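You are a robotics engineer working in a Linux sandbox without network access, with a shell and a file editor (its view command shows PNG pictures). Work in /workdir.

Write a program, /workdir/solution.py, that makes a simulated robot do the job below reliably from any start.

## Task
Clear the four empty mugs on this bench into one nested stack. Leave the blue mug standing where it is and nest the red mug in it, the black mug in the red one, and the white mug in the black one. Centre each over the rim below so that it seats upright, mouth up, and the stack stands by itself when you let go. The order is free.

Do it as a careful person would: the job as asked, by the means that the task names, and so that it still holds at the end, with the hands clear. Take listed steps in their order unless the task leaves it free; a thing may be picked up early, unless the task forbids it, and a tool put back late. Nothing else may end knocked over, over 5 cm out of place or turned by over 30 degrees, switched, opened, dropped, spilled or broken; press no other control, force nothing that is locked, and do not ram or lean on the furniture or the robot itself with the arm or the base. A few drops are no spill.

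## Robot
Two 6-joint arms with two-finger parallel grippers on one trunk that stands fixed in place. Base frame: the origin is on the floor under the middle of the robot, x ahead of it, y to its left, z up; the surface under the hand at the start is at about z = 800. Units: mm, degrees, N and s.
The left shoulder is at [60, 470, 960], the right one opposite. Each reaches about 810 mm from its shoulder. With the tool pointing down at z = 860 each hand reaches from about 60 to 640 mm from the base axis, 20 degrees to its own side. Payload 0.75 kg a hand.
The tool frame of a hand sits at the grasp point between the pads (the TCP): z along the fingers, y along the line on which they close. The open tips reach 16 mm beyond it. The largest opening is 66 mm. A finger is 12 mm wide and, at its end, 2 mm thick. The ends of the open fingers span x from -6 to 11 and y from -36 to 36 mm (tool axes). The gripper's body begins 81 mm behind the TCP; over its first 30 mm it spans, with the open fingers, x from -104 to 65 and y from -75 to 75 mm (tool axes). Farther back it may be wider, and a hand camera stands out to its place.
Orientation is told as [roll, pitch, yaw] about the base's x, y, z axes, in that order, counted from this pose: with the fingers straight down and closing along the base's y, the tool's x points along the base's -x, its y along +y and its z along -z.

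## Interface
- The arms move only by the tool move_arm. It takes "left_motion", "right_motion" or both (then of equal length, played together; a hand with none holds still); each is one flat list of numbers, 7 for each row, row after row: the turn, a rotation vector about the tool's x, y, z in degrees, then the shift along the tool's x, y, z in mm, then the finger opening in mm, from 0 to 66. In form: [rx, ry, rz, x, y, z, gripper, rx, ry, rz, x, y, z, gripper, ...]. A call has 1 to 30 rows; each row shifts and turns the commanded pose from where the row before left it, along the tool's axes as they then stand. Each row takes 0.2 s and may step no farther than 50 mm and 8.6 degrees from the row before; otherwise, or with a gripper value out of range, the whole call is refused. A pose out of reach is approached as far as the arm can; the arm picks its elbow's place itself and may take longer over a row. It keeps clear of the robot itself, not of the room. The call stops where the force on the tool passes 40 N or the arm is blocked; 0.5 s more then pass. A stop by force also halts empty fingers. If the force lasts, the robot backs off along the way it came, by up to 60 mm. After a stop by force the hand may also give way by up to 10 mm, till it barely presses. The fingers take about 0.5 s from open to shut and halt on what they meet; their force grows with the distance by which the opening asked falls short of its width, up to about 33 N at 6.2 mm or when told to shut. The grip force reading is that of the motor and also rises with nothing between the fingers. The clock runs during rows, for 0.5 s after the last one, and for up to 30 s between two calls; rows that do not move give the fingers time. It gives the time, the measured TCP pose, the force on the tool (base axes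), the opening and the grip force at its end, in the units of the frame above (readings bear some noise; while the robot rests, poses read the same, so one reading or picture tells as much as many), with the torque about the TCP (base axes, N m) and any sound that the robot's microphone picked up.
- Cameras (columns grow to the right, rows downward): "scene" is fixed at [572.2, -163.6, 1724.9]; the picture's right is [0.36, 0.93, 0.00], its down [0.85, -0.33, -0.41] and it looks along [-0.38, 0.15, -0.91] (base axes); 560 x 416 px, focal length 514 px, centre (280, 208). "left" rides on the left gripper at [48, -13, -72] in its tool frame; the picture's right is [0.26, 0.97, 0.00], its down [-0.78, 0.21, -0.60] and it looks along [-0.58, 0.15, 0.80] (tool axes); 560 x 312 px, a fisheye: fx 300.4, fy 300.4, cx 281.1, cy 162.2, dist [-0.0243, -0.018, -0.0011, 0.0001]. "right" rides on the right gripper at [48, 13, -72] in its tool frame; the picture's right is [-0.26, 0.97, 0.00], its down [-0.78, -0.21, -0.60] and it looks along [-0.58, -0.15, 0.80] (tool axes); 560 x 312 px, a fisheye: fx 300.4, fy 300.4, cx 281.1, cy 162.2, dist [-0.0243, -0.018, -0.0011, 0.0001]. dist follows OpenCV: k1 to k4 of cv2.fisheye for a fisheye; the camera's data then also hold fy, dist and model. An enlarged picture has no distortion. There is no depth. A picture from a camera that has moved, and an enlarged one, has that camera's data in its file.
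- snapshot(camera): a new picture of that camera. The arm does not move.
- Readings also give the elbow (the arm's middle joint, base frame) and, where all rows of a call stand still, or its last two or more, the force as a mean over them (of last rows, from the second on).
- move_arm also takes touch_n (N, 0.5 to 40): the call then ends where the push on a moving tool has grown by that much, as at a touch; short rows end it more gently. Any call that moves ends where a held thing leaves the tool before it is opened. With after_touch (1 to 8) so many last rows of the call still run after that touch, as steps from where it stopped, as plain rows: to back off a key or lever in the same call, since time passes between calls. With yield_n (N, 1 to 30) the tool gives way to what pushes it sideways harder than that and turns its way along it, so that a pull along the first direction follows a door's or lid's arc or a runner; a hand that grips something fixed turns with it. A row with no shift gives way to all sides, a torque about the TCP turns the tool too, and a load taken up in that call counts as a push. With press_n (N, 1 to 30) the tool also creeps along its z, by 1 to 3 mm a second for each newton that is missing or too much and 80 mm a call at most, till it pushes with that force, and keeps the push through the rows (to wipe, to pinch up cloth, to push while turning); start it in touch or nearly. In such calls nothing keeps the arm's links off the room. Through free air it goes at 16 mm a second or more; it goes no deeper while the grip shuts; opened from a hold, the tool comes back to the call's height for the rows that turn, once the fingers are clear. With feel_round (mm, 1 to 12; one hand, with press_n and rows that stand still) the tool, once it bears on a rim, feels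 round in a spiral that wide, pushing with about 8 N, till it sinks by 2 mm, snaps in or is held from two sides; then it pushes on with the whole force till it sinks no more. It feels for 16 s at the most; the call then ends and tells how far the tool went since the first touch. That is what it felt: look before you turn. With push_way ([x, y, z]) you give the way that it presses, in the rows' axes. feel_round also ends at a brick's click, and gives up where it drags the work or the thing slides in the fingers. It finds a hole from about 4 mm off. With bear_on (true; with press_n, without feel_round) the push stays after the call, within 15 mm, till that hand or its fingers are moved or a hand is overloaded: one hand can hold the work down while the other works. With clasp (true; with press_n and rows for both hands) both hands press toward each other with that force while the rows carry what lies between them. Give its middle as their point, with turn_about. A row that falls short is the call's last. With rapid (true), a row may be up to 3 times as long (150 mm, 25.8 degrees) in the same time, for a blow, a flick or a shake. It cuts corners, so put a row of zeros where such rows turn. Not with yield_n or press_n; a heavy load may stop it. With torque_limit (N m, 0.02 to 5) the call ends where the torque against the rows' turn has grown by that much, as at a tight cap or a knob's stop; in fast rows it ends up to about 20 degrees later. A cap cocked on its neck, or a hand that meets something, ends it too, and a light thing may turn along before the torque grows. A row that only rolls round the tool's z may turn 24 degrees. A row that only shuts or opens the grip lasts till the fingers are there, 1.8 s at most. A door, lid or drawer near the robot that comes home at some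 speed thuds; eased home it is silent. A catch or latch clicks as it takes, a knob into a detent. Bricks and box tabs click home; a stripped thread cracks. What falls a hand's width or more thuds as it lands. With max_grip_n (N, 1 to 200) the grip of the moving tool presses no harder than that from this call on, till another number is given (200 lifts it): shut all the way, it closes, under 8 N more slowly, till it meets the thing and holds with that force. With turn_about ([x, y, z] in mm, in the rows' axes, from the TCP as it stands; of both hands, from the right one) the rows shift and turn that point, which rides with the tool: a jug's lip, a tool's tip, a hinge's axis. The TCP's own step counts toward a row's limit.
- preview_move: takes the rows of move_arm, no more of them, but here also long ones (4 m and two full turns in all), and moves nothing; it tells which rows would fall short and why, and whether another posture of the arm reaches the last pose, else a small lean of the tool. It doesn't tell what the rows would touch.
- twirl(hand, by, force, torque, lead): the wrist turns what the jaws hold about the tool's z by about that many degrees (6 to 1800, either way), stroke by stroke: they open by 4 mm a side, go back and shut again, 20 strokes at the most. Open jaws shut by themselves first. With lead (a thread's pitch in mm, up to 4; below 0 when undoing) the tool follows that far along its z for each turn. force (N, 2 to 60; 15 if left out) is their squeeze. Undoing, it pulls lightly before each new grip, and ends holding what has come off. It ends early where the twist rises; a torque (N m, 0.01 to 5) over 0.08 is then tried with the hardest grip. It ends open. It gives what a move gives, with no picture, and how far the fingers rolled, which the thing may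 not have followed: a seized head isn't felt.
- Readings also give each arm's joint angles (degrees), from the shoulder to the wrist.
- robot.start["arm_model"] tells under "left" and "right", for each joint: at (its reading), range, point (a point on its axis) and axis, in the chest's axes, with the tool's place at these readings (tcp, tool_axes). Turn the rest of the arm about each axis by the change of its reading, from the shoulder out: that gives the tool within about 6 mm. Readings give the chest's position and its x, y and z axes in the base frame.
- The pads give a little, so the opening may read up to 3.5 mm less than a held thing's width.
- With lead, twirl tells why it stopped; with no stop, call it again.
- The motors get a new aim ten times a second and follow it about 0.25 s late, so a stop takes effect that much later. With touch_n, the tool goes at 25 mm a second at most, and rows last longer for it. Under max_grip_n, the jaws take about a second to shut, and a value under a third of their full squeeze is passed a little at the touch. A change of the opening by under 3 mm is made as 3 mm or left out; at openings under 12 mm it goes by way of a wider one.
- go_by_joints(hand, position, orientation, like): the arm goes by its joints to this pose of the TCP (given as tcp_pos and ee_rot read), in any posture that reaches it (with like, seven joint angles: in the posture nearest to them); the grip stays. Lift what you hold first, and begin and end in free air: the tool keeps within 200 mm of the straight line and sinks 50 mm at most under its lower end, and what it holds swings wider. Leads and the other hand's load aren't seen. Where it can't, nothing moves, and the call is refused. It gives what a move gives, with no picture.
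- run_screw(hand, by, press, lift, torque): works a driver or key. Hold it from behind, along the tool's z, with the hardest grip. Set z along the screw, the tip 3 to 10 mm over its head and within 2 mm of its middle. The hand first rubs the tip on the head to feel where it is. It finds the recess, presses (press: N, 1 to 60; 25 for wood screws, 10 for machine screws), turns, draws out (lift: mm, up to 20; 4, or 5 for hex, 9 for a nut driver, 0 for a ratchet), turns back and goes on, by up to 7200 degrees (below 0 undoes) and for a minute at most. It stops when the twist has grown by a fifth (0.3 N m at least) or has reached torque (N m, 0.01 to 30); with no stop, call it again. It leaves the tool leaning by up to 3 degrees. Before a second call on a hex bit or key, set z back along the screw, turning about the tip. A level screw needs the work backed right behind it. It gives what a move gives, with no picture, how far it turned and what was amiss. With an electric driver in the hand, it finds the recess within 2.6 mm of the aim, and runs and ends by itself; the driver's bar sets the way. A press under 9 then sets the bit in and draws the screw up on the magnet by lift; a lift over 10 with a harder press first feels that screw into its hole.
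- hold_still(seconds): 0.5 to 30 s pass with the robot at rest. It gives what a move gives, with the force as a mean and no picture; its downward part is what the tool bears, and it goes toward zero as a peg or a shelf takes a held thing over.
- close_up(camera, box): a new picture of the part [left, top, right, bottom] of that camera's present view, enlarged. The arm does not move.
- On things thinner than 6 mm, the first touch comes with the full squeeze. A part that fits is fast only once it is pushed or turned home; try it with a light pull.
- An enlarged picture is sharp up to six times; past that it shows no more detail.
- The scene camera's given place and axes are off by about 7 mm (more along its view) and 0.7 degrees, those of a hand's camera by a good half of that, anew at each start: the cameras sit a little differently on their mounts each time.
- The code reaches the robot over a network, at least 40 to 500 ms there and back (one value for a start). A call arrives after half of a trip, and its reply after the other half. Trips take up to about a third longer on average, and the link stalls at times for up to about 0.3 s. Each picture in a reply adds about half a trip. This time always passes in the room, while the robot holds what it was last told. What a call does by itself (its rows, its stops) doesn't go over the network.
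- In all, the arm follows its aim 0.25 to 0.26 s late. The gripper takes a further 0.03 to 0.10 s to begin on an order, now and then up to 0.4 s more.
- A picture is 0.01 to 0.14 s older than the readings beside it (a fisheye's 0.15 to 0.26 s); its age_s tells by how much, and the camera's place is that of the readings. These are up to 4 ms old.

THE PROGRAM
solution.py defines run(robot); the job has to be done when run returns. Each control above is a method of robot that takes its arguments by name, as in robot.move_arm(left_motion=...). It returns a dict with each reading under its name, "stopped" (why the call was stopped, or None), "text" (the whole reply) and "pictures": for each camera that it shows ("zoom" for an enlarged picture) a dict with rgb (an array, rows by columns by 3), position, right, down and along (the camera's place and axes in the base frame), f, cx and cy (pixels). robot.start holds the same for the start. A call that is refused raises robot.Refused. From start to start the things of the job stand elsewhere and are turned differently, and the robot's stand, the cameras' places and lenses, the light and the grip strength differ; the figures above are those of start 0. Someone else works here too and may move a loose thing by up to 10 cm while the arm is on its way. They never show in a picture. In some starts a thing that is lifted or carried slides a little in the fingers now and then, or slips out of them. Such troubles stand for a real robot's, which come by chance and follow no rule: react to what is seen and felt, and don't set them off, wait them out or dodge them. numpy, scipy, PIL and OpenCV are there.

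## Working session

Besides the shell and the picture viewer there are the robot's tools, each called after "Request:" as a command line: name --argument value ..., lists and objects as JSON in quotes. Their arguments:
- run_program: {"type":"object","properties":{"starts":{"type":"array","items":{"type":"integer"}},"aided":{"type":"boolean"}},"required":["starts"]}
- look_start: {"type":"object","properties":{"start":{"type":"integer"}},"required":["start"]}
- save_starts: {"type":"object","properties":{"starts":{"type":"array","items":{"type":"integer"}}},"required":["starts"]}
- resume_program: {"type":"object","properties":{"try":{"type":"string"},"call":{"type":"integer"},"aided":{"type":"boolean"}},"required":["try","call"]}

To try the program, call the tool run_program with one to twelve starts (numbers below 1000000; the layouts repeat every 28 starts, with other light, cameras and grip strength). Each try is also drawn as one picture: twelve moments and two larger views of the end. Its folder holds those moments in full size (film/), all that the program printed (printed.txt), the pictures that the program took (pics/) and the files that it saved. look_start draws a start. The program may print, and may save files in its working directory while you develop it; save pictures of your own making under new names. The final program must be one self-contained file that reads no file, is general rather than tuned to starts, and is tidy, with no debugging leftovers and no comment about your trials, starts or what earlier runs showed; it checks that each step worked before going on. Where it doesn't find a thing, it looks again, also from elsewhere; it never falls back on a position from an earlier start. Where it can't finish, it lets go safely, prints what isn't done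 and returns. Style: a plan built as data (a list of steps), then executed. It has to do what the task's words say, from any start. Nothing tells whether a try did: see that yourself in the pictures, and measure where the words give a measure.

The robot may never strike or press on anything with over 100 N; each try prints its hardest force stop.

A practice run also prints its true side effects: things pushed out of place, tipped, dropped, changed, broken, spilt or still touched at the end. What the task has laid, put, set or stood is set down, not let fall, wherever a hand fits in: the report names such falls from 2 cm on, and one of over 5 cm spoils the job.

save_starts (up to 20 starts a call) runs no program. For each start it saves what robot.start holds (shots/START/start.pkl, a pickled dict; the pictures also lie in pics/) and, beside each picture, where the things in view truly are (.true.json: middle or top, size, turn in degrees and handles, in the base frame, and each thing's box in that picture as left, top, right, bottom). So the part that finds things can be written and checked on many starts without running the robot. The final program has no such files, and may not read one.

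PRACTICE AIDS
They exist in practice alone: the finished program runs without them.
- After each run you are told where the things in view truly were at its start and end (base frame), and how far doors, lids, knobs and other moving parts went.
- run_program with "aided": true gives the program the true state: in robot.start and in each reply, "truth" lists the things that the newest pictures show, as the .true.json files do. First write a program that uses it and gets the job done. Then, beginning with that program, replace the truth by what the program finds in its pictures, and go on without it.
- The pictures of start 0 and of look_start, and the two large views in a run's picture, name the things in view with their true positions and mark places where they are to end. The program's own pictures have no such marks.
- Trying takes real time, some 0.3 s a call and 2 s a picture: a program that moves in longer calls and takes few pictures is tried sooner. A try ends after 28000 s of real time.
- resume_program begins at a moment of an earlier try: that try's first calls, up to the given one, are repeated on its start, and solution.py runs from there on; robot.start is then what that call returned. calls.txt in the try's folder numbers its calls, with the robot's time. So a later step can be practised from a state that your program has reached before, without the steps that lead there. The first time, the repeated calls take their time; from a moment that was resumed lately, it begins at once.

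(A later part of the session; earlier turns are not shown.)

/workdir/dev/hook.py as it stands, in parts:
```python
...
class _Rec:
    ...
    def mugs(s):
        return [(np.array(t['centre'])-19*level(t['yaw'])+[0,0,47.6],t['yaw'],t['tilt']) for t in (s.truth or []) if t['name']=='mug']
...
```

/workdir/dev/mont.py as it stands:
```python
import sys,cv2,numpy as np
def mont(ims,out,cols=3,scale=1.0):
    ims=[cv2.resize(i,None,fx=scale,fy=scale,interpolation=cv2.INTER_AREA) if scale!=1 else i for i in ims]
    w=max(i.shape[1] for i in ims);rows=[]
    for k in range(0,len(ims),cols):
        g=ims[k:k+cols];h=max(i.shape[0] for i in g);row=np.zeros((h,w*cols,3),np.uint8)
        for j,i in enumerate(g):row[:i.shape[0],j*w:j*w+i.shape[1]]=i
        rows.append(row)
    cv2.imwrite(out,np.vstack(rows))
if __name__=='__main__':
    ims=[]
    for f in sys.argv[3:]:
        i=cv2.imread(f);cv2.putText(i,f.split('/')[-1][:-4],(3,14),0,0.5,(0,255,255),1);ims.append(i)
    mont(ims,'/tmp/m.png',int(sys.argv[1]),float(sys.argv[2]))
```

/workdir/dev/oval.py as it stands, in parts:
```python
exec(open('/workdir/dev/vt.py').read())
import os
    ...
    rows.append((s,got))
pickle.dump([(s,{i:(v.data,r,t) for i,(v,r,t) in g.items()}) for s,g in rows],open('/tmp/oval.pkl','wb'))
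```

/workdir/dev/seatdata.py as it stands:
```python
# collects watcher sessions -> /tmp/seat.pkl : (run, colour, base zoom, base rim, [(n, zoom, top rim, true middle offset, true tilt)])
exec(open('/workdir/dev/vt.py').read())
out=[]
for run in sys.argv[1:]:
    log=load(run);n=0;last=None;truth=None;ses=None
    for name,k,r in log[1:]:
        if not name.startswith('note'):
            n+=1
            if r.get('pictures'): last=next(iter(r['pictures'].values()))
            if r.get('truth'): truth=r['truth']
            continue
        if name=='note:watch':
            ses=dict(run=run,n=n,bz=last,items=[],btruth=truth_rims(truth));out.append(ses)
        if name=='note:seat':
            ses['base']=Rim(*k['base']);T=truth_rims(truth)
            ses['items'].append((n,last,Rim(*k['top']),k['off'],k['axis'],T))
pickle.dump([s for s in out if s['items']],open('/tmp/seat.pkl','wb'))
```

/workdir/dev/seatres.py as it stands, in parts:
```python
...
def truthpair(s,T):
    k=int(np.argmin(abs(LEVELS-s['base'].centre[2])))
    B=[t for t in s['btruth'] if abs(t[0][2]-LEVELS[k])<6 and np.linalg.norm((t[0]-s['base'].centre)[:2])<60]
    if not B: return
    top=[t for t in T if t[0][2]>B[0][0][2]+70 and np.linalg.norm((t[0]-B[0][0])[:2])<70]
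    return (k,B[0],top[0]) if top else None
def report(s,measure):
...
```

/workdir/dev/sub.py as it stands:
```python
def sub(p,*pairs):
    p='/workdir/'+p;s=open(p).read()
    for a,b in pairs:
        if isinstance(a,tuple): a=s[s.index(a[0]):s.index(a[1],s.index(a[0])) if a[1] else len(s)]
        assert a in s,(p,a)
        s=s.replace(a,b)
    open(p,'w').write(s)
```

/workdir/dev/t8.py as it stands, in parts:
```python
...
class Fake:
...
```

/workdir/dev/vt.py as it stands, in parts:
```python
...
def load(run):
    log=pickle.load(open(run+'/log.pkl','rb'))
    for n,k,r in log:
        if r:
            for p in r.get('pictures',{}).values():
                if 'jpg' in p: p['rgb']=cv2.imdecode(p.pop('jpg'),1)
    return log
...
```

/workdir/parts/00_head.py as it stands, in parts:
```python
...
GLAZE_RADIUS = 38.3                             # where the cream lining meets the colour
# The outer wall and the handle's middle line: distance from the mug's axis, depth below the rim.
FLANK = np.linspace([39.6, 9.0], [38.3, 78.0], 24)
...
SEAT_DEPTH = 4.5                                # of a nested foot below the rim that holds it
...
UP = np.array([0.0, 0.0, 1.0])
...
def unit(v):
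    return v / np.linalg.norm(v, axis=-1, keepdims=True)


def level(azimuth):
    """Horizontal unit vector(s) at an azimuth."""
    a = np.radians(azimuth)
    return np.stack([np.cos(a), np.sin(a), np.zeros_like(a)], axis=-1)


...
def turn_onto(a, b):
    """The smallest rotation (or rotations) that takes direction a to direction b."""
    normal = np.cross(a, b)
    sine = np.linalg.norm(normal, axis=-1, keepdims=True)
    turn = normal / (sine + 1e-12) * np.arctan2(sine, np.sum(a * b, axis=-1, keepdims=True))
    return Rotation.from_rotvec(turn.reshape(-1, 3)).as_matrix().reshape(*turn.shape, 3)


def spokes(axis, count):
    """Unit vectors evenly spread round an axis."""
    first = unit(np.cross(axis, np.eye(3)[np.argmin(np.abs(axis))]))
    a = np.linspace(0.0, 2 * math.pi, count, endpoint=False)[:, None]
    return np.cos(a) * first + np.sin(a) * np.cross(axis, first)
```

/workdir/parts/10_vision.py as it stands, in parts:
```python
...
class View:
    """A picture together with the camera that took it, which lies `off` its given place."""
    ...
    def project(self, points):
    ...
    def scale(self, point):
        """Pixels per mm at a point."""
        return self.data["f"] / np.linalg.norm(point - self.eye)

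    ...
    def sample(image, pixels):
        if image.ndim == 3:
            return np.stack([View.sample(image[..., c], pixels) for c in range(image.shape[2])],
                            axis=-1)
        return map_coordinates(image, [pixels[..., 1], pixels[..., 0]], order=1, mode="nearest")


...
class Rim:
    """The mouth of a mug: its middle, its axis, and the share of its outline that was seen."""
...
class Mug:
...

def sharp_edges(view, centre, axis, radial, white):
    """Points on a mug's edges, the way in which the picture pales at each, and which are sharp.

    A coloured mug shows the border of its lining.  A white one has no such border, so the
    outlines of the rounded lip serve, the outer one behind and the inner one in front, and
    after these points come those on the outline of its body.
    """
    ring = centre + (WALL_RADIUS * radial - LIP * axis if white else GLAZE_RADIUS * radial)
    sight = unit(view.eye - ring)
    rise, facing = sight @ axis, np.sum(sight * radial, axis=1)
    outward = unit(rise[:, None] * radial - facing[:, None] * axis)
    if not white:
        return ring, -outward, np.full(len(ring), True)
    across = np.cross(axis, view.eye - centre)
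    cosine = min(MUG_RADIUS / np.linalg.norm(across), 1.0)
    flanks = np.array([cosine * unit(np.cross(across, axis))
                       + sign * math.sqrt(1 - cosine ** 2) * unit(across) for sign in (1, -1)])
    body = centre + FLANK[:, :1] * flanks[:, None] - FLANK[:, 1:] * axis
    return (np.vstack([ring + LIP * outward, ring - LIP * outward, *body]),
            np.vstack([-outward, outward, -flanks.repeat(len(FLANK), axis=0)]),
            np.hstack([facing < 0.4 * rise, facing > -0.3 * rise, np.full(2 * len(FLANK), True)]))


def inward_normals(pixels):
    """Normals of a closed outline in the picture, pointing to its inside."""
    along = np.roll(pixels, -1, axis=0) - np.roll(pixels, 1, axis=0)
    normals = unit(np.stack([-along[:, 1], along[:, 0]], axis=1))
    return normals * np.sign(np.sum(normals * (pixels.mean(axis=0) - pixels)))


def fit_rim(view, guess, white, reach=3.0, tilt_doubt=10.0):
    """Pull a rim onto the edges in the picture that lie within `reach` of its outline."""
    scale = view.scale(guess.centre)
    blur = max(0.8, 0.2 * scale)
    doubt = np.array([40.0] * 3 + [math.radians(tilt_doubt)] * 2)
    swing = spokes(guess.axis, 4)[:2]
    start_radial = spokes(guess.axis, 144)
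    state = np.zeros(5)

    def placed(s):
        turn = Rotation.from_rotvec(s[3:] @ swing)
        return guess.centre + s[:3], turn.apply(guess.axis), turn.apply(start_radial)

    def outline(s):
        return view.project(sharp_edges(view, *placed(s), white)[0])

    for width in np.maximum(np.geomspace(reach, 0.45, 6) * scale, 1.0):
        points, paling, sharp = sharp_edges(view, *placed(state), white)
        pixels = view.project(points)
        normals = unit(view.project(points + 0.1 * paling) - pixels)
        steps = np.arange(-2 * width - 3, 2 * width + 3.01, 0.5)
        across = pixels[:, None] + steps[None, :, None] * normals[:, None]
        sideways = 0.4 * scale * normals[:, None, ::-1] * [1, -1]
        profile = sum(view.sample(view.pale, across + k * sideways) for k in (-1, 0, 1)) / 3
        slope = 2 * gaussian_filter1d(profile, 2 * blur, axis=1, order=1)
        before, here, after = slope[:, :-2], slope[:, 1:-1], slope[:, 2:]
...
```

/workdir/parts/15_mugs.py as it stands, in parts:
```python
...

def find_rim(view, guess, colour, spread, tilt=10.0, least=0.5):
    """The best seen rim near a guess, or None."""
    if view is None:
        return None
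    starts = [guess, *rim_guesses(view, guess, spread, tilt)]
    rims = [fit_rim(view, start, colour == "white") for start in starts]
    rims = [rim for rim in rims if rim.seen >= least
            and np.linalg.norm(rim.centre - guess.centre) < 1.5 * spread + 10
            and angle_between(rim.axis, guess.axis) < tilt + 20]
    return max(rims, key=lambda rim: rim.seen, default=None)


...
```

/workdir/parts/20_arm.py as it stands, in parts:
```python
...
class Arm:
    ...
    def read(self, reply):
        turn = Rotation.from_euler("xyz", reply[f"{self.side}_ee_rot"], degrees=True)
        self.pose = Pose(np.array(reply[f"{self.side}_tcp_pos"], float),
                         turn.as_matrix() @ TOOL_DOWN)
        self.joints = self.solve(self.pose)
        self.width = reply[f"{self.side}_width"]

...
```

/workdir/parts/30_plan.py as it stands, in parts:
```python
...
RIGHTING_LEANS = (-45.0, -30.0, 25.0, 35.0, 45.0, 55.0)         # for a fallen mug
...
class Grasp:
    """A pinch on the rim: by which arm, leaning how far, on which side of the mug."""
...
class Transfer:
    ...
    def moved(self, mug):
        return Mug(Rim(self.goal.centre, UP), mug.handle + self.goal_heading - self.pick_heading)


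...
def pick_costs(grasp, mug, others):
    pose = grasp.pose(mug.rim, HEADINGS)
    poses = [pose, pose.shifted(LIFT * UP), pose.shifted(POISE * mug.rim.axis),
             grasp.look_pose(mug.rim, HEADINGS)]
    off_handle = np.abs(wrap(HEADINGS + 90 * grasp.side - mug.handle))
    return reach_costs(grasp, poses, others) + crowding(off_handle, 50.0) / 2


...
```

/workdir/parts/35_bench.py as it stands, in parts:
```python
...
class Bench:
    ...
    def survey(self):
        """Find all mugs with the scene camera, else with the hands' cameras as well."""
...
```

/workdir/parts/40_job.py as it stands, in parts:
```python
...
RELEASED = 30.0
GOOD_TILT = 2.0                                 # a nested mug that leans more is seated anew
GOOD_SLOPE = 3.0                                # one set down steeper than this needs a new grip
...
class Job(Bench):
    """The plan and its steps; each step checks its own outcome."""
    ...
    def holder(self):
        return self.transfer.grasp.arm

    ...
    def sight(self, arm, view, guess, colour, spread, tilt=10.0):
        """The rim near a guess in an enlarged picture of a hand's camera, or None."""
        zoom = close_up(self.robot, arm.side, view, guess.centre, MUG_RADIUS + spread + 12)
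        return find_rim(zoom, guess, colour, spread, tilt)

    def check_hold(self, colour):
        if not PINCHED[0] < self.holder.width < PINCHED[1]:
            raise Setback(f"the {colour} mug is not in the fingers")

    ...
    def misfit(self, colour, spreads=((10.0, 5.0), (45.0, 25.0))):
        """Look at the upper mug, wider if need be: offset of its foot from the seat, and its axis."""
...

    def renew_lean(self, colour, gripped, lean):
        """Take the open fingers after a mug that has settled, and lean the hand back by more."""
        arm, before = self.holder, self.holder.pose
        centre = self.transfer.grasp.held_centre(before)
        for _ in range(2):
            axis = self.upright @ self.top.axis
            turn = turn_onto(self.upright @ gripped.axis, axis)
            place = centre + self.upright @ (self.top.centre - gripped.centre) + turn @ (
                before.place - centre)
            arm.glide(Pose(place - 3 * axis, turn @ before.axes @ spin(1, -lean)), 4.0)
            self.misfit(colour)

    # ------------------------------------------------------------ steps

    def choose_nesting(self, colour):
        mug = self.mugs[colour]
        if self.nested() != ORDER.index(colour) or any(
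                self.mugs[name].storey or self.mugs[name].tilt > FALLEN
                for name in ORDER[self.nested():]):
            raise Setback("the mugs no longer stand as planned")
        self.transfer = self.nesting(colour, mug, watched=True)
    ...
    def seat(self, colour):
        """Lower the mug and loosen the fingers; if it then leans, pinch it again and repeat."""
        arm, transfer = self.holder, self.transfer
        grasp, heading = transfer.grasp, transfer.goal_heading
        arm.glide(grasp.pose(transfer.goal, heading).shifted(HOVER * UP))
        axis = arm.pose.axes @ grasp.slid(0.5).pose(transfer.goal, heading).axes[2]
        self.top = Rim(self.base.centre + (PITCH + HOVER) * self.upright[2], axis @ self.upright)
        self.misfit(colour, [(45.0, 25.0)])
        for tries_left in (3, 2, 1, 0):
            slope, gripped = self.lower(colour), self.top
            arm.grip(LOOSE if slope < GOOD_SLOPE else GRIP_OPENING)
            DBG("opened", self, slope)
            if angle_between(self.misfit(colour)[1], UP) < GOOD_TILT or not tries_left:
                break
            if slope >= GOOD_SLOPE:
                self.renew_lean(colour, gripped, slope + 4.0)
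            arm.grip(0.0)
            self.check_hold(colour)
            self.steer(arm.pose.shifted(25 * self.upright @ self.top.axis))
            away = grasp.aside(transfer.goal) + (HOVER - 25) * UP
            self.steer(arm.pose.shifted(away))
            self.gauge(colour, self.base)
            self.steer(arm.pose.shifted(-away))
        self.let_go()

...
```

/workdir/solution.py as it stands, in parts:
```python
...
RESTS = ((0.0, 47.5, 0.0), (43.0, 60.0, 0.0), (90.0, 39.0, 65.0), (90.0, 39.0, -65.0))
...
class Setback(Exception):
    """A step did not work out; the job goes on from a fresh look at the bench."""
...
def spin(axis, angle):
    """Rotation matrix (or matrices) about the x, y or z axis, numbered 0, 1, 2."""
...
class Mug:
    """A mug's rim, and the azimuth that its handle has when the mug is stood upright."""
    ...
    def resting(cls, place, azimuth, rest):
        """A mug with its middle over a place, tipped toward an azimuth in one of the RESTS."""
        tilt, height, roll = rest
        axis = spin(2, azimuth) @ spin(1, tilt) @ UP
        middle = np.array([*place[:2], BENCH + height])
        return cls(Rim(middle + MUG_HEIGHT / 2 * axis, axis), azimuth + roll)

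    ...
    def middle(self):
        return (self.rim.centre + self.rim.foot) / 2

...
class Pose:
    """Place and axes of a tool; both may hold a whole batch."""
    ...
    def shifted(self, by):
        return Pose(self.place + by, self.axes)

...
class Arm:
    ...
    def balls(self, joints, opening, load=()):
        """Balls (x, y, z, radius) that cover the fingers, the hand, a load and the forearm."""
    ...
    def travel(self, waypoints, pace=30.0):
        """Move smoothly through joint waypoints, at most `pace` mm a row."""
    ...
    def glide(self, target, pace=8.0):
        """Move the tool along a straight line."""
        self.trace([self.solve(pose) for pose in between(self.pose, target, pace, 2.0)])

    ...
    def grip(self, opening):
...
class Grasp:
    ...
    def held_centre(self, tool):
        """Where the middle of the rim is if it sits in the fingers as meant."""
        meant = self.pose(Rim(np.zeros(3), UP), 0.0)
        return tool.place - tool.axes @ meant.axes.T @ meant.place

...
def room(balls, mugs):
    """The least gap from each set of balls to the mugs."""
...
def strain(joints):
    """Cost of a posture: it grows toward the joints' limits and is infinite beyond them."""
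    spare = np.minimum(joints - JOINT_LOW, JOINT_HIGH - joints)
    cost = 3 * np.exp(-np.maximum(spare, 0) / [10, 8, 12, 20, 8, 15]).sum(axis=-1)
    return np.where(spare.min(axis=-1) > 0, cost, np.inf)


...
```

```bash
cd /workdir; cat > dev/shape.py <<'E'
exec(open('/workdir/dev/vt.py').read())
def edges(v,r,handle):
    phi=np.radians(np.arange(0,360,2.5));tip=turn_onto(UP,r.axis);rad=level(handle+np.degrees(phi))@tip.T
    P=r.centre+GLAZE_RADIUS*rad;px=v.project(P);n=inward_normals(px);k=v.scale(r.centre);st=np.arange(-6,6.01,.25)
    prof=sum(v.sample(v.pale,px[:,None]+st[None,:,None]*n[:,None]+j*.4*k*n[:,None,::-1]*[1,-1]) for j in(-1,0,1))/3
    sl=4*gaussian_filter1d(prof,4*max(.8,.2*k),axis=1,order=1);b=np.argmax(sl[:,1:-1]*(abs(st[1:-1])<3),1)+1;i=np.arange(len(b))
    off=st[b]+.125*(sl[i,b-1]-sl[i,b+1])/np.minimum(sl[i,b-1]-2*sl[i,b]+sl[i,b+1],-1e-6)
    w=(sl[i,b]>8)&(abs(off)<max(.45*k,1))
    d=lambda D:np.sum((v.project(P+.01*D)-px)*n,1)/.01/k
    sight=unit(r.centre-v.eye);side=spokes(sight,4)[:2]
    pose=np.stack([d(side[0]),d(side[1]),d((r.centre-v.eye)/100),d(np.cross([1,0,0],P-r.centre)/57.3),d(np.cross([0,1,0],P-r.centre)/57.3)],1)
    R,Z=d(rad),d(r.axis)
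    sh=np.stack([R*f(m*phi) for m in(2,3,4) for f in(np.cos,np.sin)]+[Z*f(m*phi) for m in(1,2,3,4) for f in(np.cos,np.sin)],1)
    return off[w]/k,pose[w],sh[w]
def resid(M,X): return X-M@np.linalg.lstsq(M,X,rcond=None)[0]
D=pickle.load(open('/tmp/oval.pkl','rb'));parts=[]
for s,g in D:
    E=[]
    for i,(p,r,t) in g.items():
        if i==3: continue
        v=View(p);o,J,B=edges(v,r,t[1]);dep=100*(np.linalg.norm(r.centre-v.eye)/np.linalg.norm(t[0]-v.eye)-1);rv=np.degrees(Rotation.from_matrix(turn_onto(UP,r.axis)).as_rotvec())
        E.append((o+J[:,2:]@[dep,rv[0],rv[1]],J,B))
    if len(E)<2: continue
    M=np.vstack([np.hstack([J[:,2:]]+[J[:,:2]*(j==k) for k in range(len(E))]) for j,(o,J,B) in enumerate(E)])
    parts.append(resid(M,np.vstack([np.hstack([B,o[:,None]]) for o,J,B in E])))
def solve(parts,tag):
    X=np.vstack(parts);c=np.linalg.solve(X[:,:-1].T@X[:,:-1]+.05*np.eye(14),X[:,:-1].T@X[:,-1])
    print(tag,len(parts),'dr',c[:6],'dz',c[6:],'rms %.3f -> %.3f'%(X[:,-1].std(),(X[:,-1]-X[:,:-1]@c).std()))
np.set_printoptions(precision=3)
solve(parts,'scene');solve(parts[::2],'a');solve(parts[1::2],'b')
S=pickle.load(open('/tmp/seat.pkl','rb'));p2=[]
for s in S:
    v=View(s['bz']);r=fit_rim(v,fit_rim(v,s['base'],False,8),False)
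    if r.seen<.95: continue
    t=min(s['btruth'],key=lambda t:np.linalg.norm(t[0]-r.centre));o,J,B=edges(v,r,t[1]);p2.append(resid(J,np.hstack([B,o[:,None]])))
solve(p2,'watch');solve(parts+p2*3,'all')
E
python dev/shape.py
```

```text
scene 22 dr [-0.08  -0.224 -0.     0.001  0.001 -0.002] dz [-0.029  0.097 -0.098 -0.05  -0.001 -0.066  0.006  0.023] rms 0.200 -> 0.137
a 11 dr [-0.073 -0.214 -0.003  0.001  0.002 -0.   ] dz [ 0.024  0.11  -0.084 -0.045  0.036 -0.069  0.009  0.02 ] rms 0.160 -> 0.084
b 11 dr [-0.088 -0.234  0.003  0.001  0.002 -0.001] dz [-0.054  0.067 -0.115 -0.052 -0.051 -0.052  0.006  0.025] rms 0.232 -> 0.174
watch 18 dr [ 0.002 -0.     0.006  0.011 -0.027 -0.006] dz [-0.     0.    -0.077 -0.031 -0.03  -0.066  0.055  0.004] rms 0.064 -> 0.053
all 76 dr [-0.081 -0.224  0.001  0.005 -0.011 -0.003] dz [-0.027  0.095 -0.082 -0.032 -0.013 -0.069  0.049  0.004] rms 0.154 -> 0.108
```

```bash
cd /workdir
cat > /tmp/e.py <<'E'
exec(open('/workdir/dev/sub.py').read())
sub('parts/00_head.py',
('''# The outer wall and''','''OVALITY, LONG_WAY = 0.0062, -55.0               # the mouth is a little longer this way from the handle
# The outer wall and'''))
sub('parts/10_vision.py',
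('''def sharp_edges(view, centre, axis, radial, white):''','''def sharp_edges(view, centre, axis, radial, white, handle=None):'''),
('''    ring = centre + (WALL''','''    if handle is not None:
        long, short = level(handle + LONG_WAY + np.array([0, 90])) @ turn_onto(UP, axis).T
        radial = radial + OVALITY * radial @ (np.outer(long, long) - np.outer(short, short))
    ring = centre + (WALL'''),
('''def fit_rim(view, guess, white, reach=3.0, tilt_doubt=10.0):''','''def fit_rim(view, guess, white, handle=None, reach=3.0, tilt_doubt=10.0):'''),
('sharp_edges(view, *placed(s), white)','sharp_edges(view, *placed(s), white, handle)'),
('sharp_edges(view, *placed(state), white)','sharp_edges(view, *placed(state), white, handle)'))
sub('parts/15_mugs.py',
('def find_rim(view, guess, colour, spread, tilt=10.0, least=0.5):','def find_rim(view, guess, colour, handle, spread, tilt):'),
('fit_rim(view, start, colour == "white")','fit_rim(view, start, colour == "white", handle)'),
('rim.seen >= least','rim.seen >= 0.5'))
sub('parts/40_job.py',
('''        return find_rim(zoom, guess, colour, spread, tilt)''','''        mug = self.mugs.get(colour) or self.transfer.moved(self.held[1])
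        return find_rim(zoom, guess, colour, mug.handle, spread, tilt)'''))
E
python /tmp/e.py; cat > /tmp/t.py <<'E'
__name__='x';exec(open('/workdir/dev/seatres.py').read())
def m(s,it,k):
    _,b,t=truthpair(s,it[5]);w=k==2
    if 'b2' not in s: v=View(s['bz']);s['b2']=fit_rim(v,fit_rim(v,s['base'],False,None,8),False,b[1])
    v=View(it[1]);base=s['b2'];top=fit_rim(v,fit_rim(v,Rim(it[2].centre+base.centre-s['base'].centre,it[2].axis),w,None,5),w,t[1]);U=turn_onto(base.axis,UP)
    return U@(top.foot-base.centre+SEAT_DEPTH*base.axis),U@top.axis,top.seen
for s in S: report(s,m)
E
python /tmp/t.py
```

```text
022_start15 26 red 15 el56 d346 mean [1.07 1.04 0.31 0.38 0.78] sd [0.45 0.28 0.63]
022_start15 150 white 5 el50 d316 mean [-2.21  0.02 -0.02  0.07  0.86] sd [0.39 0.39 0.27]
022_start20 24 red 5 el49 d347 mean [ 0.13 -0.89 -1.57  0.17  0.84] sd [0.18 0.12 0.28]
022_start22 66 red 26 el47 d348 mean [ 1.54 -0.27  0.15  0.22  0.79] sd [0.59 0.3  0.76]
022_start22 209 red 6 el46 d347 mean [ 0.97 -0.27  0.67  0.46  0.83] sd [0.22 0.22 0.25]
023_start20 49 red 5 el49 d345 mean [-0.42 -0.66 -0.98  0.26  0.85] sd [0.43 0.21 0.13]
023_start22 28 red 8 el52 d358 mean [1.43 0.47 0.5  0.51 0.75] sd [0.3  0.35 0.54]
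023_start22 52 red 6 el52 d358 mean [1.46 0.7  0.88 0.57 0.76] sd [0.25 0.35 0.95]
023_start22 69 red 6 el55 d355 mean [ 1.53  2.48 -0.21  0.12  0.78] sd [0.27 0.24 0.94]
023_start23 41 red 5 el55 d358 mean [-0.11  0.42 -1.61  0.08  0.81] sd [0.13 0.41 0.37]
023_start25 24 red 5 el55 d350 mean [ 0.94 -0.86 -0.24  0.27  0.81] sd [0.25 0.24 0.19]
```

```bash
cd /workdir; cat > /tmp/e.py <<'E'
exec(open('/workdir/dev/sub.py').read())
sub('parts/40_job.py',
('GOOD_TILT = 2.0 ','GOOD_TILT = 3.0 '),
(('    def renew_lean','    # ------------------------------------------------------------ steps'),
'''    def regrip(self, colour, gripped, lean):
        """Take the fingers along the rim after a mug that has settled, lean them back and shut."""
        arm, before = self.holder, self.holder.pose
        centre, closing = self.transfer.grasp.held_centre(before), before.axes[:, 1]
        for _ in range(2):
            axis = self.upright @ self.top.axis
            turn = Rotation.from_matrix(turn_onto(self.upright @ gripped.axis, axis))
            shift = (self.upright @ (self.top.centre - gripped.centre) - 2 * axis
                     + turn.apply(before.place - centre) - (before.place - centre))
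            arm.glide(Pose(before.place + shift - (shift @ closing) * closing,
                           before.axes @ spin(1, turn.as_rotvec(degrees=True) @ closing - lean)), 4.0)
            self.misfit(colour)
        arm.grip(0.0)
        self.check_hold(colour)

'''),
('''            if slope >= GOOD_SLOPE:
                self.renew_lean(colour, gripped, slope + 4.0)
            arm.grip(0.0)
            self.check_hold(colour)
''','''            self.regrip(colour, gripped, slope + 4.0 * (slope >= GOOD_SLOPE))
'''))
E
python /tmp/e.py
cat > dev/drophook.py <<'E'
# practice only: tips the first mug over a few times
_DBG=DBG;_drops=[0];NDROP=3
class _End(BaseException): pass
def DBG(tag,job,*a):
    _DBG(tag,job,*a)
    if tag=='lifted' and job.transfer.watch_posture is not None:
        if _drops[0]>=NDROP: raise _End()
        _drops[0]+=1;h=job.holder;rng=np.random.default_rng(int(abs(REC.start['left_tcp_pos'][0])*10)+_drops[0])
        foot=job.transfer.grasp.held_centre(h.pose)-95*UP
        for _ in range(200):
            az=rng.uniform(0,360);T=turn_onto(UP,unit(UP+.9*level(az)));goal=foot+18*UP-30*level(az)
            p=Pose(goal+T@(h.pose.place-foot),T@h.pose.axes);q=h.solve(p);m=Mug.resting(goal+70*level(az),az,RESTS[2])
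            if np.isfinite(strain(q)) and m.middle[0]>300 and room(h.balls(q,40,h.load),job.mugs.values())>10 and min(np.linalg.norm((m.middle-o.middle)[:2]) for o in job.mugs.values())>115: break
        P('DROP',round(az));h.travel([q],20.);h.grip(60.);h.glide(h.pose.shifted(-60*h.pose.axes[:,2]));raise Setback('practice drop')
_run2=run
def run(robot):
    try: _run2(robot)
    except _End: print('practice over')
E
cat > dev/build.sh <<'E'
#!/bin/bash
cd /workdir; cat parts/*.py dev/hook.py $@ > solution.py; python3 -m py_compile solution.py
E
sh dev/build.sh dev/drophook.py
```

```text
(no output)
```

Request:
run_program --starts '[0,5,9,12]' --aided true

```text
start 0: the program ran to its end; ended at 255 s after 125 calls; force stops 0; side effects: mug0 is still touched; picture: runs/024_start0/film.png
truly, at the start (base frame, mm): mug middle [371.0, 93.0, 847.0], turned 118.0 degrees; mug middle [321.0, -98.0, 847.0], turned -125.0 degrees; mug middle [473.0, -83.0, 847.0], turned 122.0 degrees; mug middle [302.0, -249.0, 847.0], turned 161.0 degrees; blue second plug middle [552.0, 108.0, 807.0], turned 0.0 degrees; rehearsal cassette middle [557.0, -250.0, 805.0], turned -89.0 degrees; blue patch lead middle [590.0, -37.0, 804.0]; session bench purple drawer middle [406.0, -80.0, 678.0], slid to 0.0 (shut 0.0, open 340.0); old drive middle [607.0, -410.0, 873.0], turned -90.0 degrees; blue first plug middle [627.0, 118.0, 807.0], turned 0.0 degrees
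truly, at the end (base frame, mm): mug middle [431.0, 42.0, 876.0], turned 1.0 degrees; mug middle [321.0, -98.0, 847.0], turned -125.0 degrees; mug middle [473.0, -83.0, 847.0], turned 122.0 degrees; mug middle [302.0, -249.0, 847.0], turned 161.0 degrees; blue second plug middle [552.0, 108.0, 807.0], turned 0.0 degrees; blue patch lead middle [590.0, -37.0, 804.0]; blue first plug middle [627.0, 118.0, 807.0], turned 0.0 degrees; session bench purple drawer middle [406.0, -80.0, 678.0], slid to 0.0 (shut 0.0, open 340.0); red second plug middle [682.0, 108.0, 807.0], turned 0.0 degrees; microphone lead middle [589.0, 331.0, 805.0]; red patch lead middle [720.0, -36.0, 804.0]; red first plug middle [757.0, 118.0, 807.0], turned 0.0 degrees; rehearsal cassette middle [557.0, -250.0, 805.0], turned -89.0 degrees; lead tester test button middle [823.0, -10.0, 862.0], slid to -0.0 (shut 0.0, open 3.0); red foam windscreen middle [552.0, -525.0, 835.0]; old drive middle [607.0, -410.0, 873.0], turned -90.0 degrees
truly, parts that move: session bench purple drawer slides from 0 (shut) to 340 (open) mm: 0 at the start, 0 to 0 on the way, 0 at the end; lead tester test button slides from 0 (shut) to 3 (open) mm: -0 at the start, -0 to -0 on the way, -0 at the end; session bench black drawer slides from 0 (shut) to 340 (open) mm: 0 at the start, 0 to 0 on the way, 0 at the end; preamp power switch turns from 0 (shut) to 50 (open) degrees: -0 at the start, -0 to -0 on the way, -0 at the end
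Setback: practice drop.
Setback: practice drop.
Setback: practice drop.
practice over

start 5: the program ran to its end; ended at 266 s after 96 calls; force stops 0; side effects: mug0 is still touched; picture: runs/024_start5/film.png
truly, at the start (base frame, mm): mug middle [345.0, 146.0, 847.0], turned -144.0 degrees; mug middle [339.0, 4.0, 847.0], turned -11.0 degrees; mug middle [512.0, -29.0, 847.0], turned -81.0 degrees; mug middle [365.0, -180.0, 847.0], turned -54.0 degrees; session bench purple drawer middle [456.0, -80.0, 678.0], slid to 0.0 (shut 0.0, open 340.0)
truly, at the end (base frame, mm): mug middle [310.0, 61.0, 872.0], turned -159.0 degrees; mug middle [320.0, -8.0, 847.0], turned 16.0 degrees; mug middle [512.0, -29.0, 847.0], turned -81.0 degrees; mug middle [365.0, -180.0, 847.0], turned -54.0 degrees; blue second plug middle [602.0, 108.0, 807.0], turned 0.0 degrees; session bench purple drawer middle [456.0, -80.0, 678.0], slid to 0.0 (shut 0.0, open 340.0); blue patch lead middle [640.0, -37.0, 804.0]; blue first plug middle [677.0, 118.0, 807.0], turned 0.0 degrees; microphone lead middle [639.0, 331.0, 805.0]; red second plug middle [732.0, 108.0, 807.0], turned 0.0 degrees
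truly, parts that move: session bench purple drawer slides from 0 (shut) to 340 (open) mm: 0 at the start, 0 to 0 on the way, 0 at the end; session bench black drawer slides from 0 (shut) to 340 (open) mm: 0 at the start, 0 to 0 on the way, 0 at the end
Setback: practice drop.
Setback: practice drop.
Setback: the left arm fell short.
Setback: the left arm fell short.
practice over

start 9: the program ran to its end; ended at 236 s after 92 calls; force stops 0; side effects: mug0 is still touched; picture: runs/024_start9/film.png
truly, at the start (base frame, mm): mug middle [319.0, 175.0, 847.0], turned 106.0 degrees; mug middle [304.0, -69.0, 847.0], turned 25.0 degrees; mug middle [462.0, -35.0, 847.0], turned 90.0 degrees; mug middle [410.0, -372.0, 847.0], turned -45.0 degrees; rehearsal cassette middle [557.0, -200.0, 805.0], turned -89.0 degrees; old drive middle [607.0, -360.0, 873.0], turned -90.0 degrees; blue second plug middle [552.0, 158.0, 807.0], turned 0.0 degrees; blue patch lead middle [590.0, 13.0, 804.0]; blank cassette middle [647.0, -210.0, 805.0], turned -86.0 degrees; session bench purple drawer middle [406.0, -30.0, 678.0], slid to 0.0 (shut 0.0, open 340.0)
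truly, at the end (base frame, mm): mug middle [288.0, 110.0, 878.0], turned 99.0 degrees; mug middle [304.0, -69.0, 847.0], turned 25.0 degrees; mug middle [462.0, -35.0, 847.0], turned 90.0 degrees; mug middle [410.0, -372.0, 847.0], turned -45.0 degrees; blue second plug middle [552.0, 158.0, 807.0], turned 0.0 degrees; session bench purple drawer middle [406.0, -30.0, 678.0], slid to 0.0 (shut 0.0, open 340.0); blue patch lead middle [590.0, 13.0, 804.0]; blue first plug middle [627.0, 168.0, 807.0], turned 0.0 degrees; rehearsal cassette middle [557.0, -200.0, 805.0], turned -89.0 degrees; red second plug middle [682.0, 158.0, 807.0], turned 0.0 degrees; red patch lead middle [720.0, 14.0, 804.0]; microphone lead middle [589.0, 381.0, 805.0]; blank cassette middle [647.0, -210.0, 805.0], turned -86.0 degrees
truly, parts that move: session bench purple drawer slides from 0 (shut) to 340 (open) mm: 0 at the start, 0 to 0 on the way, 0 at the end; session bench black drawer slides from 0 (shut) to 340 (open) mm: 0 at the start, 0 to 0 on the way, 0 at the end
Setback: practice drop.
Setback: practice drop.
Setback: practice drop.
practice over

start 12: the program ran to its end; ended at 198 s after 124 calls; force stops 0; side effects: mug0 tipped; picture: runs/024_start12/film.png
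truly, at the start (base frame, mm): mug middle [458.0, 137.0, 847.0], turned 4.0 degrees; mug middle [286.0, -70.0, 847.0], turned -161.0 degrees; mug middle [447.0, -60.0, 847.0], turned -121.0 degrees; mug middle [403.0, -250.0, 847.0], turned -24.0 degrees; blue second plug middle [552.0, 208.0, 807.0], turned 0.0 degrees; rehearsal cassette middle [557.0, -150.0, 805.0], turned -89.0 degrees; blue patch lead middle [590.0, 63.0, 804.0]; session bench purple drawer middle [406.0, 20.0, 678.0], slid to 0.0 (shut 0.0, open 340.0); old drive middle [607.0, -310.0, 873.0], turned -90.0 degrees
truly, at the end (base frame, mm): mug middle [461.0, 101.0, 831.0], turned -10.0 degrees; mug middle [286.0, -70.0, 847.0], turned -161.0 degrees; mug middle [447.0, -60.0, 847.0], turned -121.0 degrees; mug middle [403.0, -250.0, 847.0], turned -24.0 degrees; red foam windscreen middle [552.0, -425.0, 835.0]; green preamp end plug middle [537.0, 602.0, 810.0], turned 0.0 degrees
truly, parts that move: session bench purple drawer slides from 0 (shut) to 340 (open) mm: 0 at the start, 0 to 0 on the way, 0 at the end; lead tester test button slides from 0 (shut) to 3 (open) mm: -0 at the start, -0 to -0 on the way, -0 at the end; session bench black drawer slides from 0 (shut) to 340 (open) mm: 0 at the start, 0 to 0 on the way, 0 at the end; preamp power switch turns from 0 (shut) to 50 (open) degrees: -0 at the start, -0 to -0 on the way, -0 at the end; headphone amplifier power switch turns from 0 (shut) to 50 (open) degrees: -0 at the start, -0 to -0 on the way, -0 at the end
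Setback: practice drop.
Setback: practice drop.
Setback: the red mug is out of reach.
Setback: the red mug is out of reach.
Setback: the red mug is out of reach.
Setback: the red mug is out of reach.
Setback: the red mug is out of reach.
Setback: the red mug is out of reach.
Setback: the red mug is out of reach.
Setback: the red mug is out of reach.
Setback: the red mug is out of reach.
Setback: the red mug is out of reach.
Not done, or not seen to be: the red mug, the black mug, the white mug in the stack.
```

```bash
cd /workdir; cat > dev/dd.sh <<'E'
#!/bin/bash
# compact view of what follows a practice drop
for s in "$@"; do echo "== $s"; awk '/DROP/{on=1} /choose/&&/985.5\]/{on=0} on' runs/$s/dbg.txt | grep -v "poised\|rest\|practice" | sed -E 's/([0-9]\.[0-9])[0-9]+/\1/g; s/survey.*(red [^t]*t[0-9]+).*  T:/survey \1 T:/; s/survey.*(red [^t]*t[0-9]+).*/survey \1/; s/ +/ /g; s/\[ /[/g; s/ \]/]/g' | awk '/step/{l=$0;next} l{print l;l=""} {print}' | cut -c1-150 | head -${N:-45}; done
E
chmod +x dev/dd.sh; dev/dd.sh 024_start0 024_start5 024_start9; N=18 dev/dd.sh 024_start12
```

```text
== 024_start0
 19 46.4 DROP 209
 31 65.1 ring scene white [244.7 242.7 1189.5] 0.1
 32 65.1 survey red [427 67 895] h130 t0
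 45 101.4 DROP 25
 56 119.7 ring scene white [243.4 244.5 1188.4] 0.1
 57 119.7 survey red [480 151 839] h99 t90
 57 119.7 choose left 55.0 -1 -20.0 -120.0 goal [380. 60. 895.] cost9.6
 60 129.2 approach seen0.6 skew [46.1 33.9] centre [475.6 162.4 847.4] move [-0.3 13.5 10.5] 
 63 131.6 approach seen0.5 skew [46.7 33.1] centre [476.3 164.5 855.1] move [-1.2 -0. 5.5] 
 67 138.8 down 1.4 tcp [488. 141.8 879.1] w42.2 F[5. -0. 5.]
 68 140.4 shut tcp [487.8 141.6 878.1] w7.4 F[-6. 3. 6.]
 69 143.3 lifted tcp [485.7 142.7 946.2] w5.2 F[-2. -0. -12.]
 71 153.8 carried err [0.2 1.5 -3.3] tcp [345.8 73.6 913.8] w5.2 F[-14. 12. -3.]
 74 157.1 step 18.0 tcp [346.2 70.3 903.1] w5.2 F[6. -3. 12.]
 83 168.1 ring scene white [242.4 246.8 1188.] 0.1
 84 168.1 survey red [394 43 895] h354 t0
100 200.0 DROP 145
112 217.8 ring scene white [238.6 251.4 1180.] 0.0
113 217.8 survey red [421 31 895] h358 t0
== 024_start5
 18 48.1 DROP 49
 30 66.8 survey red [327 139 895] h236 t0
 42 110.1 DROP 68
 55 131.3 survey red [300 103 895] h230 t0
 66 174.2 DROP 126
 72 200.7 SETBACK the left arm fell short tcp [263.7 169.9 928.6] w60.2 F[0. 0. 4.]
 75 204.4 SETBACK the left arm fell short 
 84 222.2 survey red [324 74 895] h204 t0
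== 024_start9
 17 45.8 DROP 79
 30 65.4 survey red [332 117 895] h106 t0
 41 107.3 DROP 336
 54 125.3 survey red [305 128 895] h106 t0
 64 169.7 DROP 67
 78 189.9 survey red [296 90 895] h106 t0
== 024_start12
 19 42.8 DROP 237
 29 60.1 ring scene white [389.4 -249.1 902.3] 0.8
 31 60.1 survey red [513 289 839] h2 t90
 31 60.1 choose left -45.0 -1 -110.0 -150.0 goal [440. 140. 895.] cost7.3
 34 74.0 approach seen0.6 skew [23.7 52.1] centre [520. 292.8 850.8] move [7. 5.5 13.6] 
 37 76.3 approach seen0.6 skew [23.2 52.3] centre [518.4 291.1 850.8] move [-1. -2.9 2.7] 
 40 82.0 down 1.9 tcp [484.2 299.4 850.9] w41.5 F[-14. 3. 1.]
 41 83.7 shut tcp [485. 298.7 852.1] w7.0 F[-11. 4. 2.]
 42 86.5 lifted tcp [484.5 299.8 921.5] w5.0 F[1. -1. -12.]
 44 95.8 carried err [-1.3 -1.6 3.5] tcp [423.8 171.2 919.4] w5.0 F[12. -16. -6.]
 48 100.3 step 17.4 tcp [428. 172.7 899.6] w5.0 F[-1. 4. 11.]
 57 113.4 ring scene white [389.4 -249. 902.5] 0.7
 58 113.4 survey red [462 143 895] h318 t0
 68 136.2 DROP 279
 78 153.6 ring scene white [389.5 -249.5 901.3] 0.8
 79 153.6 survey red [438 52 839] h-34 t90
 79 153.6 SETBACK the red mug is out of reach 
 83 153.6 ring scene white [389.4 -249.5 901.] 0.8
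```

```bash
cd /workdir; sed -n '1,/^for s in map/p' dev/t8.py; cat > /tmp/t.py <<'E'
exec(open('/workdir/dev/t8.py').read().split('for s in map')[0])
st=pickle.load(open('/workdir/shots/0/start.pkl','rb'));job=Job(Fake(st))
for x in (290,360,430,500):
  for y in (0,120,240):
    row=''
    for az in range(0,360,15):
        m=Mug.resting(np.array([x,y]),az,RESTS[2]);best=(np.inf,None)
        for arm,lean,side in itertools.product(job.arms,RIGHTING_LEANS,(1,-1)):
            c=pick_costs(Grasp(arm,lean,side),m,[]).min()
            if c<best[0]: best=(c,arm.side[0],lean)
        row+='  .' if best[1] is None else '%3d'%best[0]
    print(x,'%4d'%y,row)
print('        ',''.join('%3d'%(a//10) for a in range(0,360,15)))
E
python /tmp/t.py
```

```text
exec(open('/workdir/dev/vt.py').read())
DBG=lambda *a:None
class Fake:
    def __init__(s,st): s.start=st
C=['red','blue','black','white']
def fake_travel(arm,way,pace=0):
    path=np.concatenate([np.linspace(a,b,20) for a,b in itertools.pairwise([arm.joints,*way])]);b=arm.balls(path,arm.opening,arm.load)
    o=job.other(arm);g=min(room(b,list(job.mugs.values())).min(),99);ga=min(gap_between(b,o.balls(o.joints,o.opening,o.load)).min(),99)
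    GAP.append((g,ga));
    if len(arm.load):
        t=arm.tool(path).place;st=np.linalg.norm(np.diff(t,axis=0),axis=1);LOW.append('%d/%d'%(st[t[1:,2]<950].sum(),st.sum()))
    arm.joints=way[-1];arm.pose=arm.tool(way[-1])
Arm.travel=fake_travel
def put(arm,pose): arm.pose=pose;arm.joints=arm.solve(pose)
for s in map(int,sys.argv[1:]):
290    0   3  1  1  1  1  1  1  1  1  1  1  1  1  1  1  1  1  1  0  1  1  1  1  1
290  120   1  0  1  1  1  1  1  1  2  1  1  1  1  1  1  1  1  1  1  1  1  2  2  2
290  240   0  0  0  1  1  1  1  1  2  4  2  1  1  0  1  1  1  1  1  1  2  3  2  1
360    0   .  4  1  1  1  1  1  1  1  1  1  1  1  1  1  1  1  1  1  1  1  1  1  4
360  120   5  2  1  1  1  1  1  1  1  1  1  0  0  1  1  1  1  1  1  2  2  2  4  .
360  240   4  2  1  1  1  1  1  1  1  2  2  1  0  0  1  1  1  1  1  1  6  .  .  8
430    0   .  .  6  3  1  1  1  1  1  1  1  1  1  1  1  1  1  1  1  1  2  3  7  .
430  120   .  8  5  3  1  1  1  1  1  1  1  1  1  1  1  1  1  2  2  3  3  6  .  .
430  240   .  7  5  3  1  1  1  1  1  1  2  1  0  0  1  1  1  1  1  3  .  .  .  .
500    0   .  .  .  8  5  3  3  2  1  1  1  1  1  2  1  1  1  1  1  3  5  8  .  .
500  120   .  .  .  7  4  3  2  1  1  1  1  1  1  1  1  1  2  3  5  7  .  .  .  .
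500  240   .  .  9  6  4  2  1  1  1  1  1  1  0  0  1  1  1  1  2  .  .  .  .  .
           0  1  3  4  6  7  9 10 12 13 15 16 18 19 21 22 24 25 27 28 30 31 33 34
```

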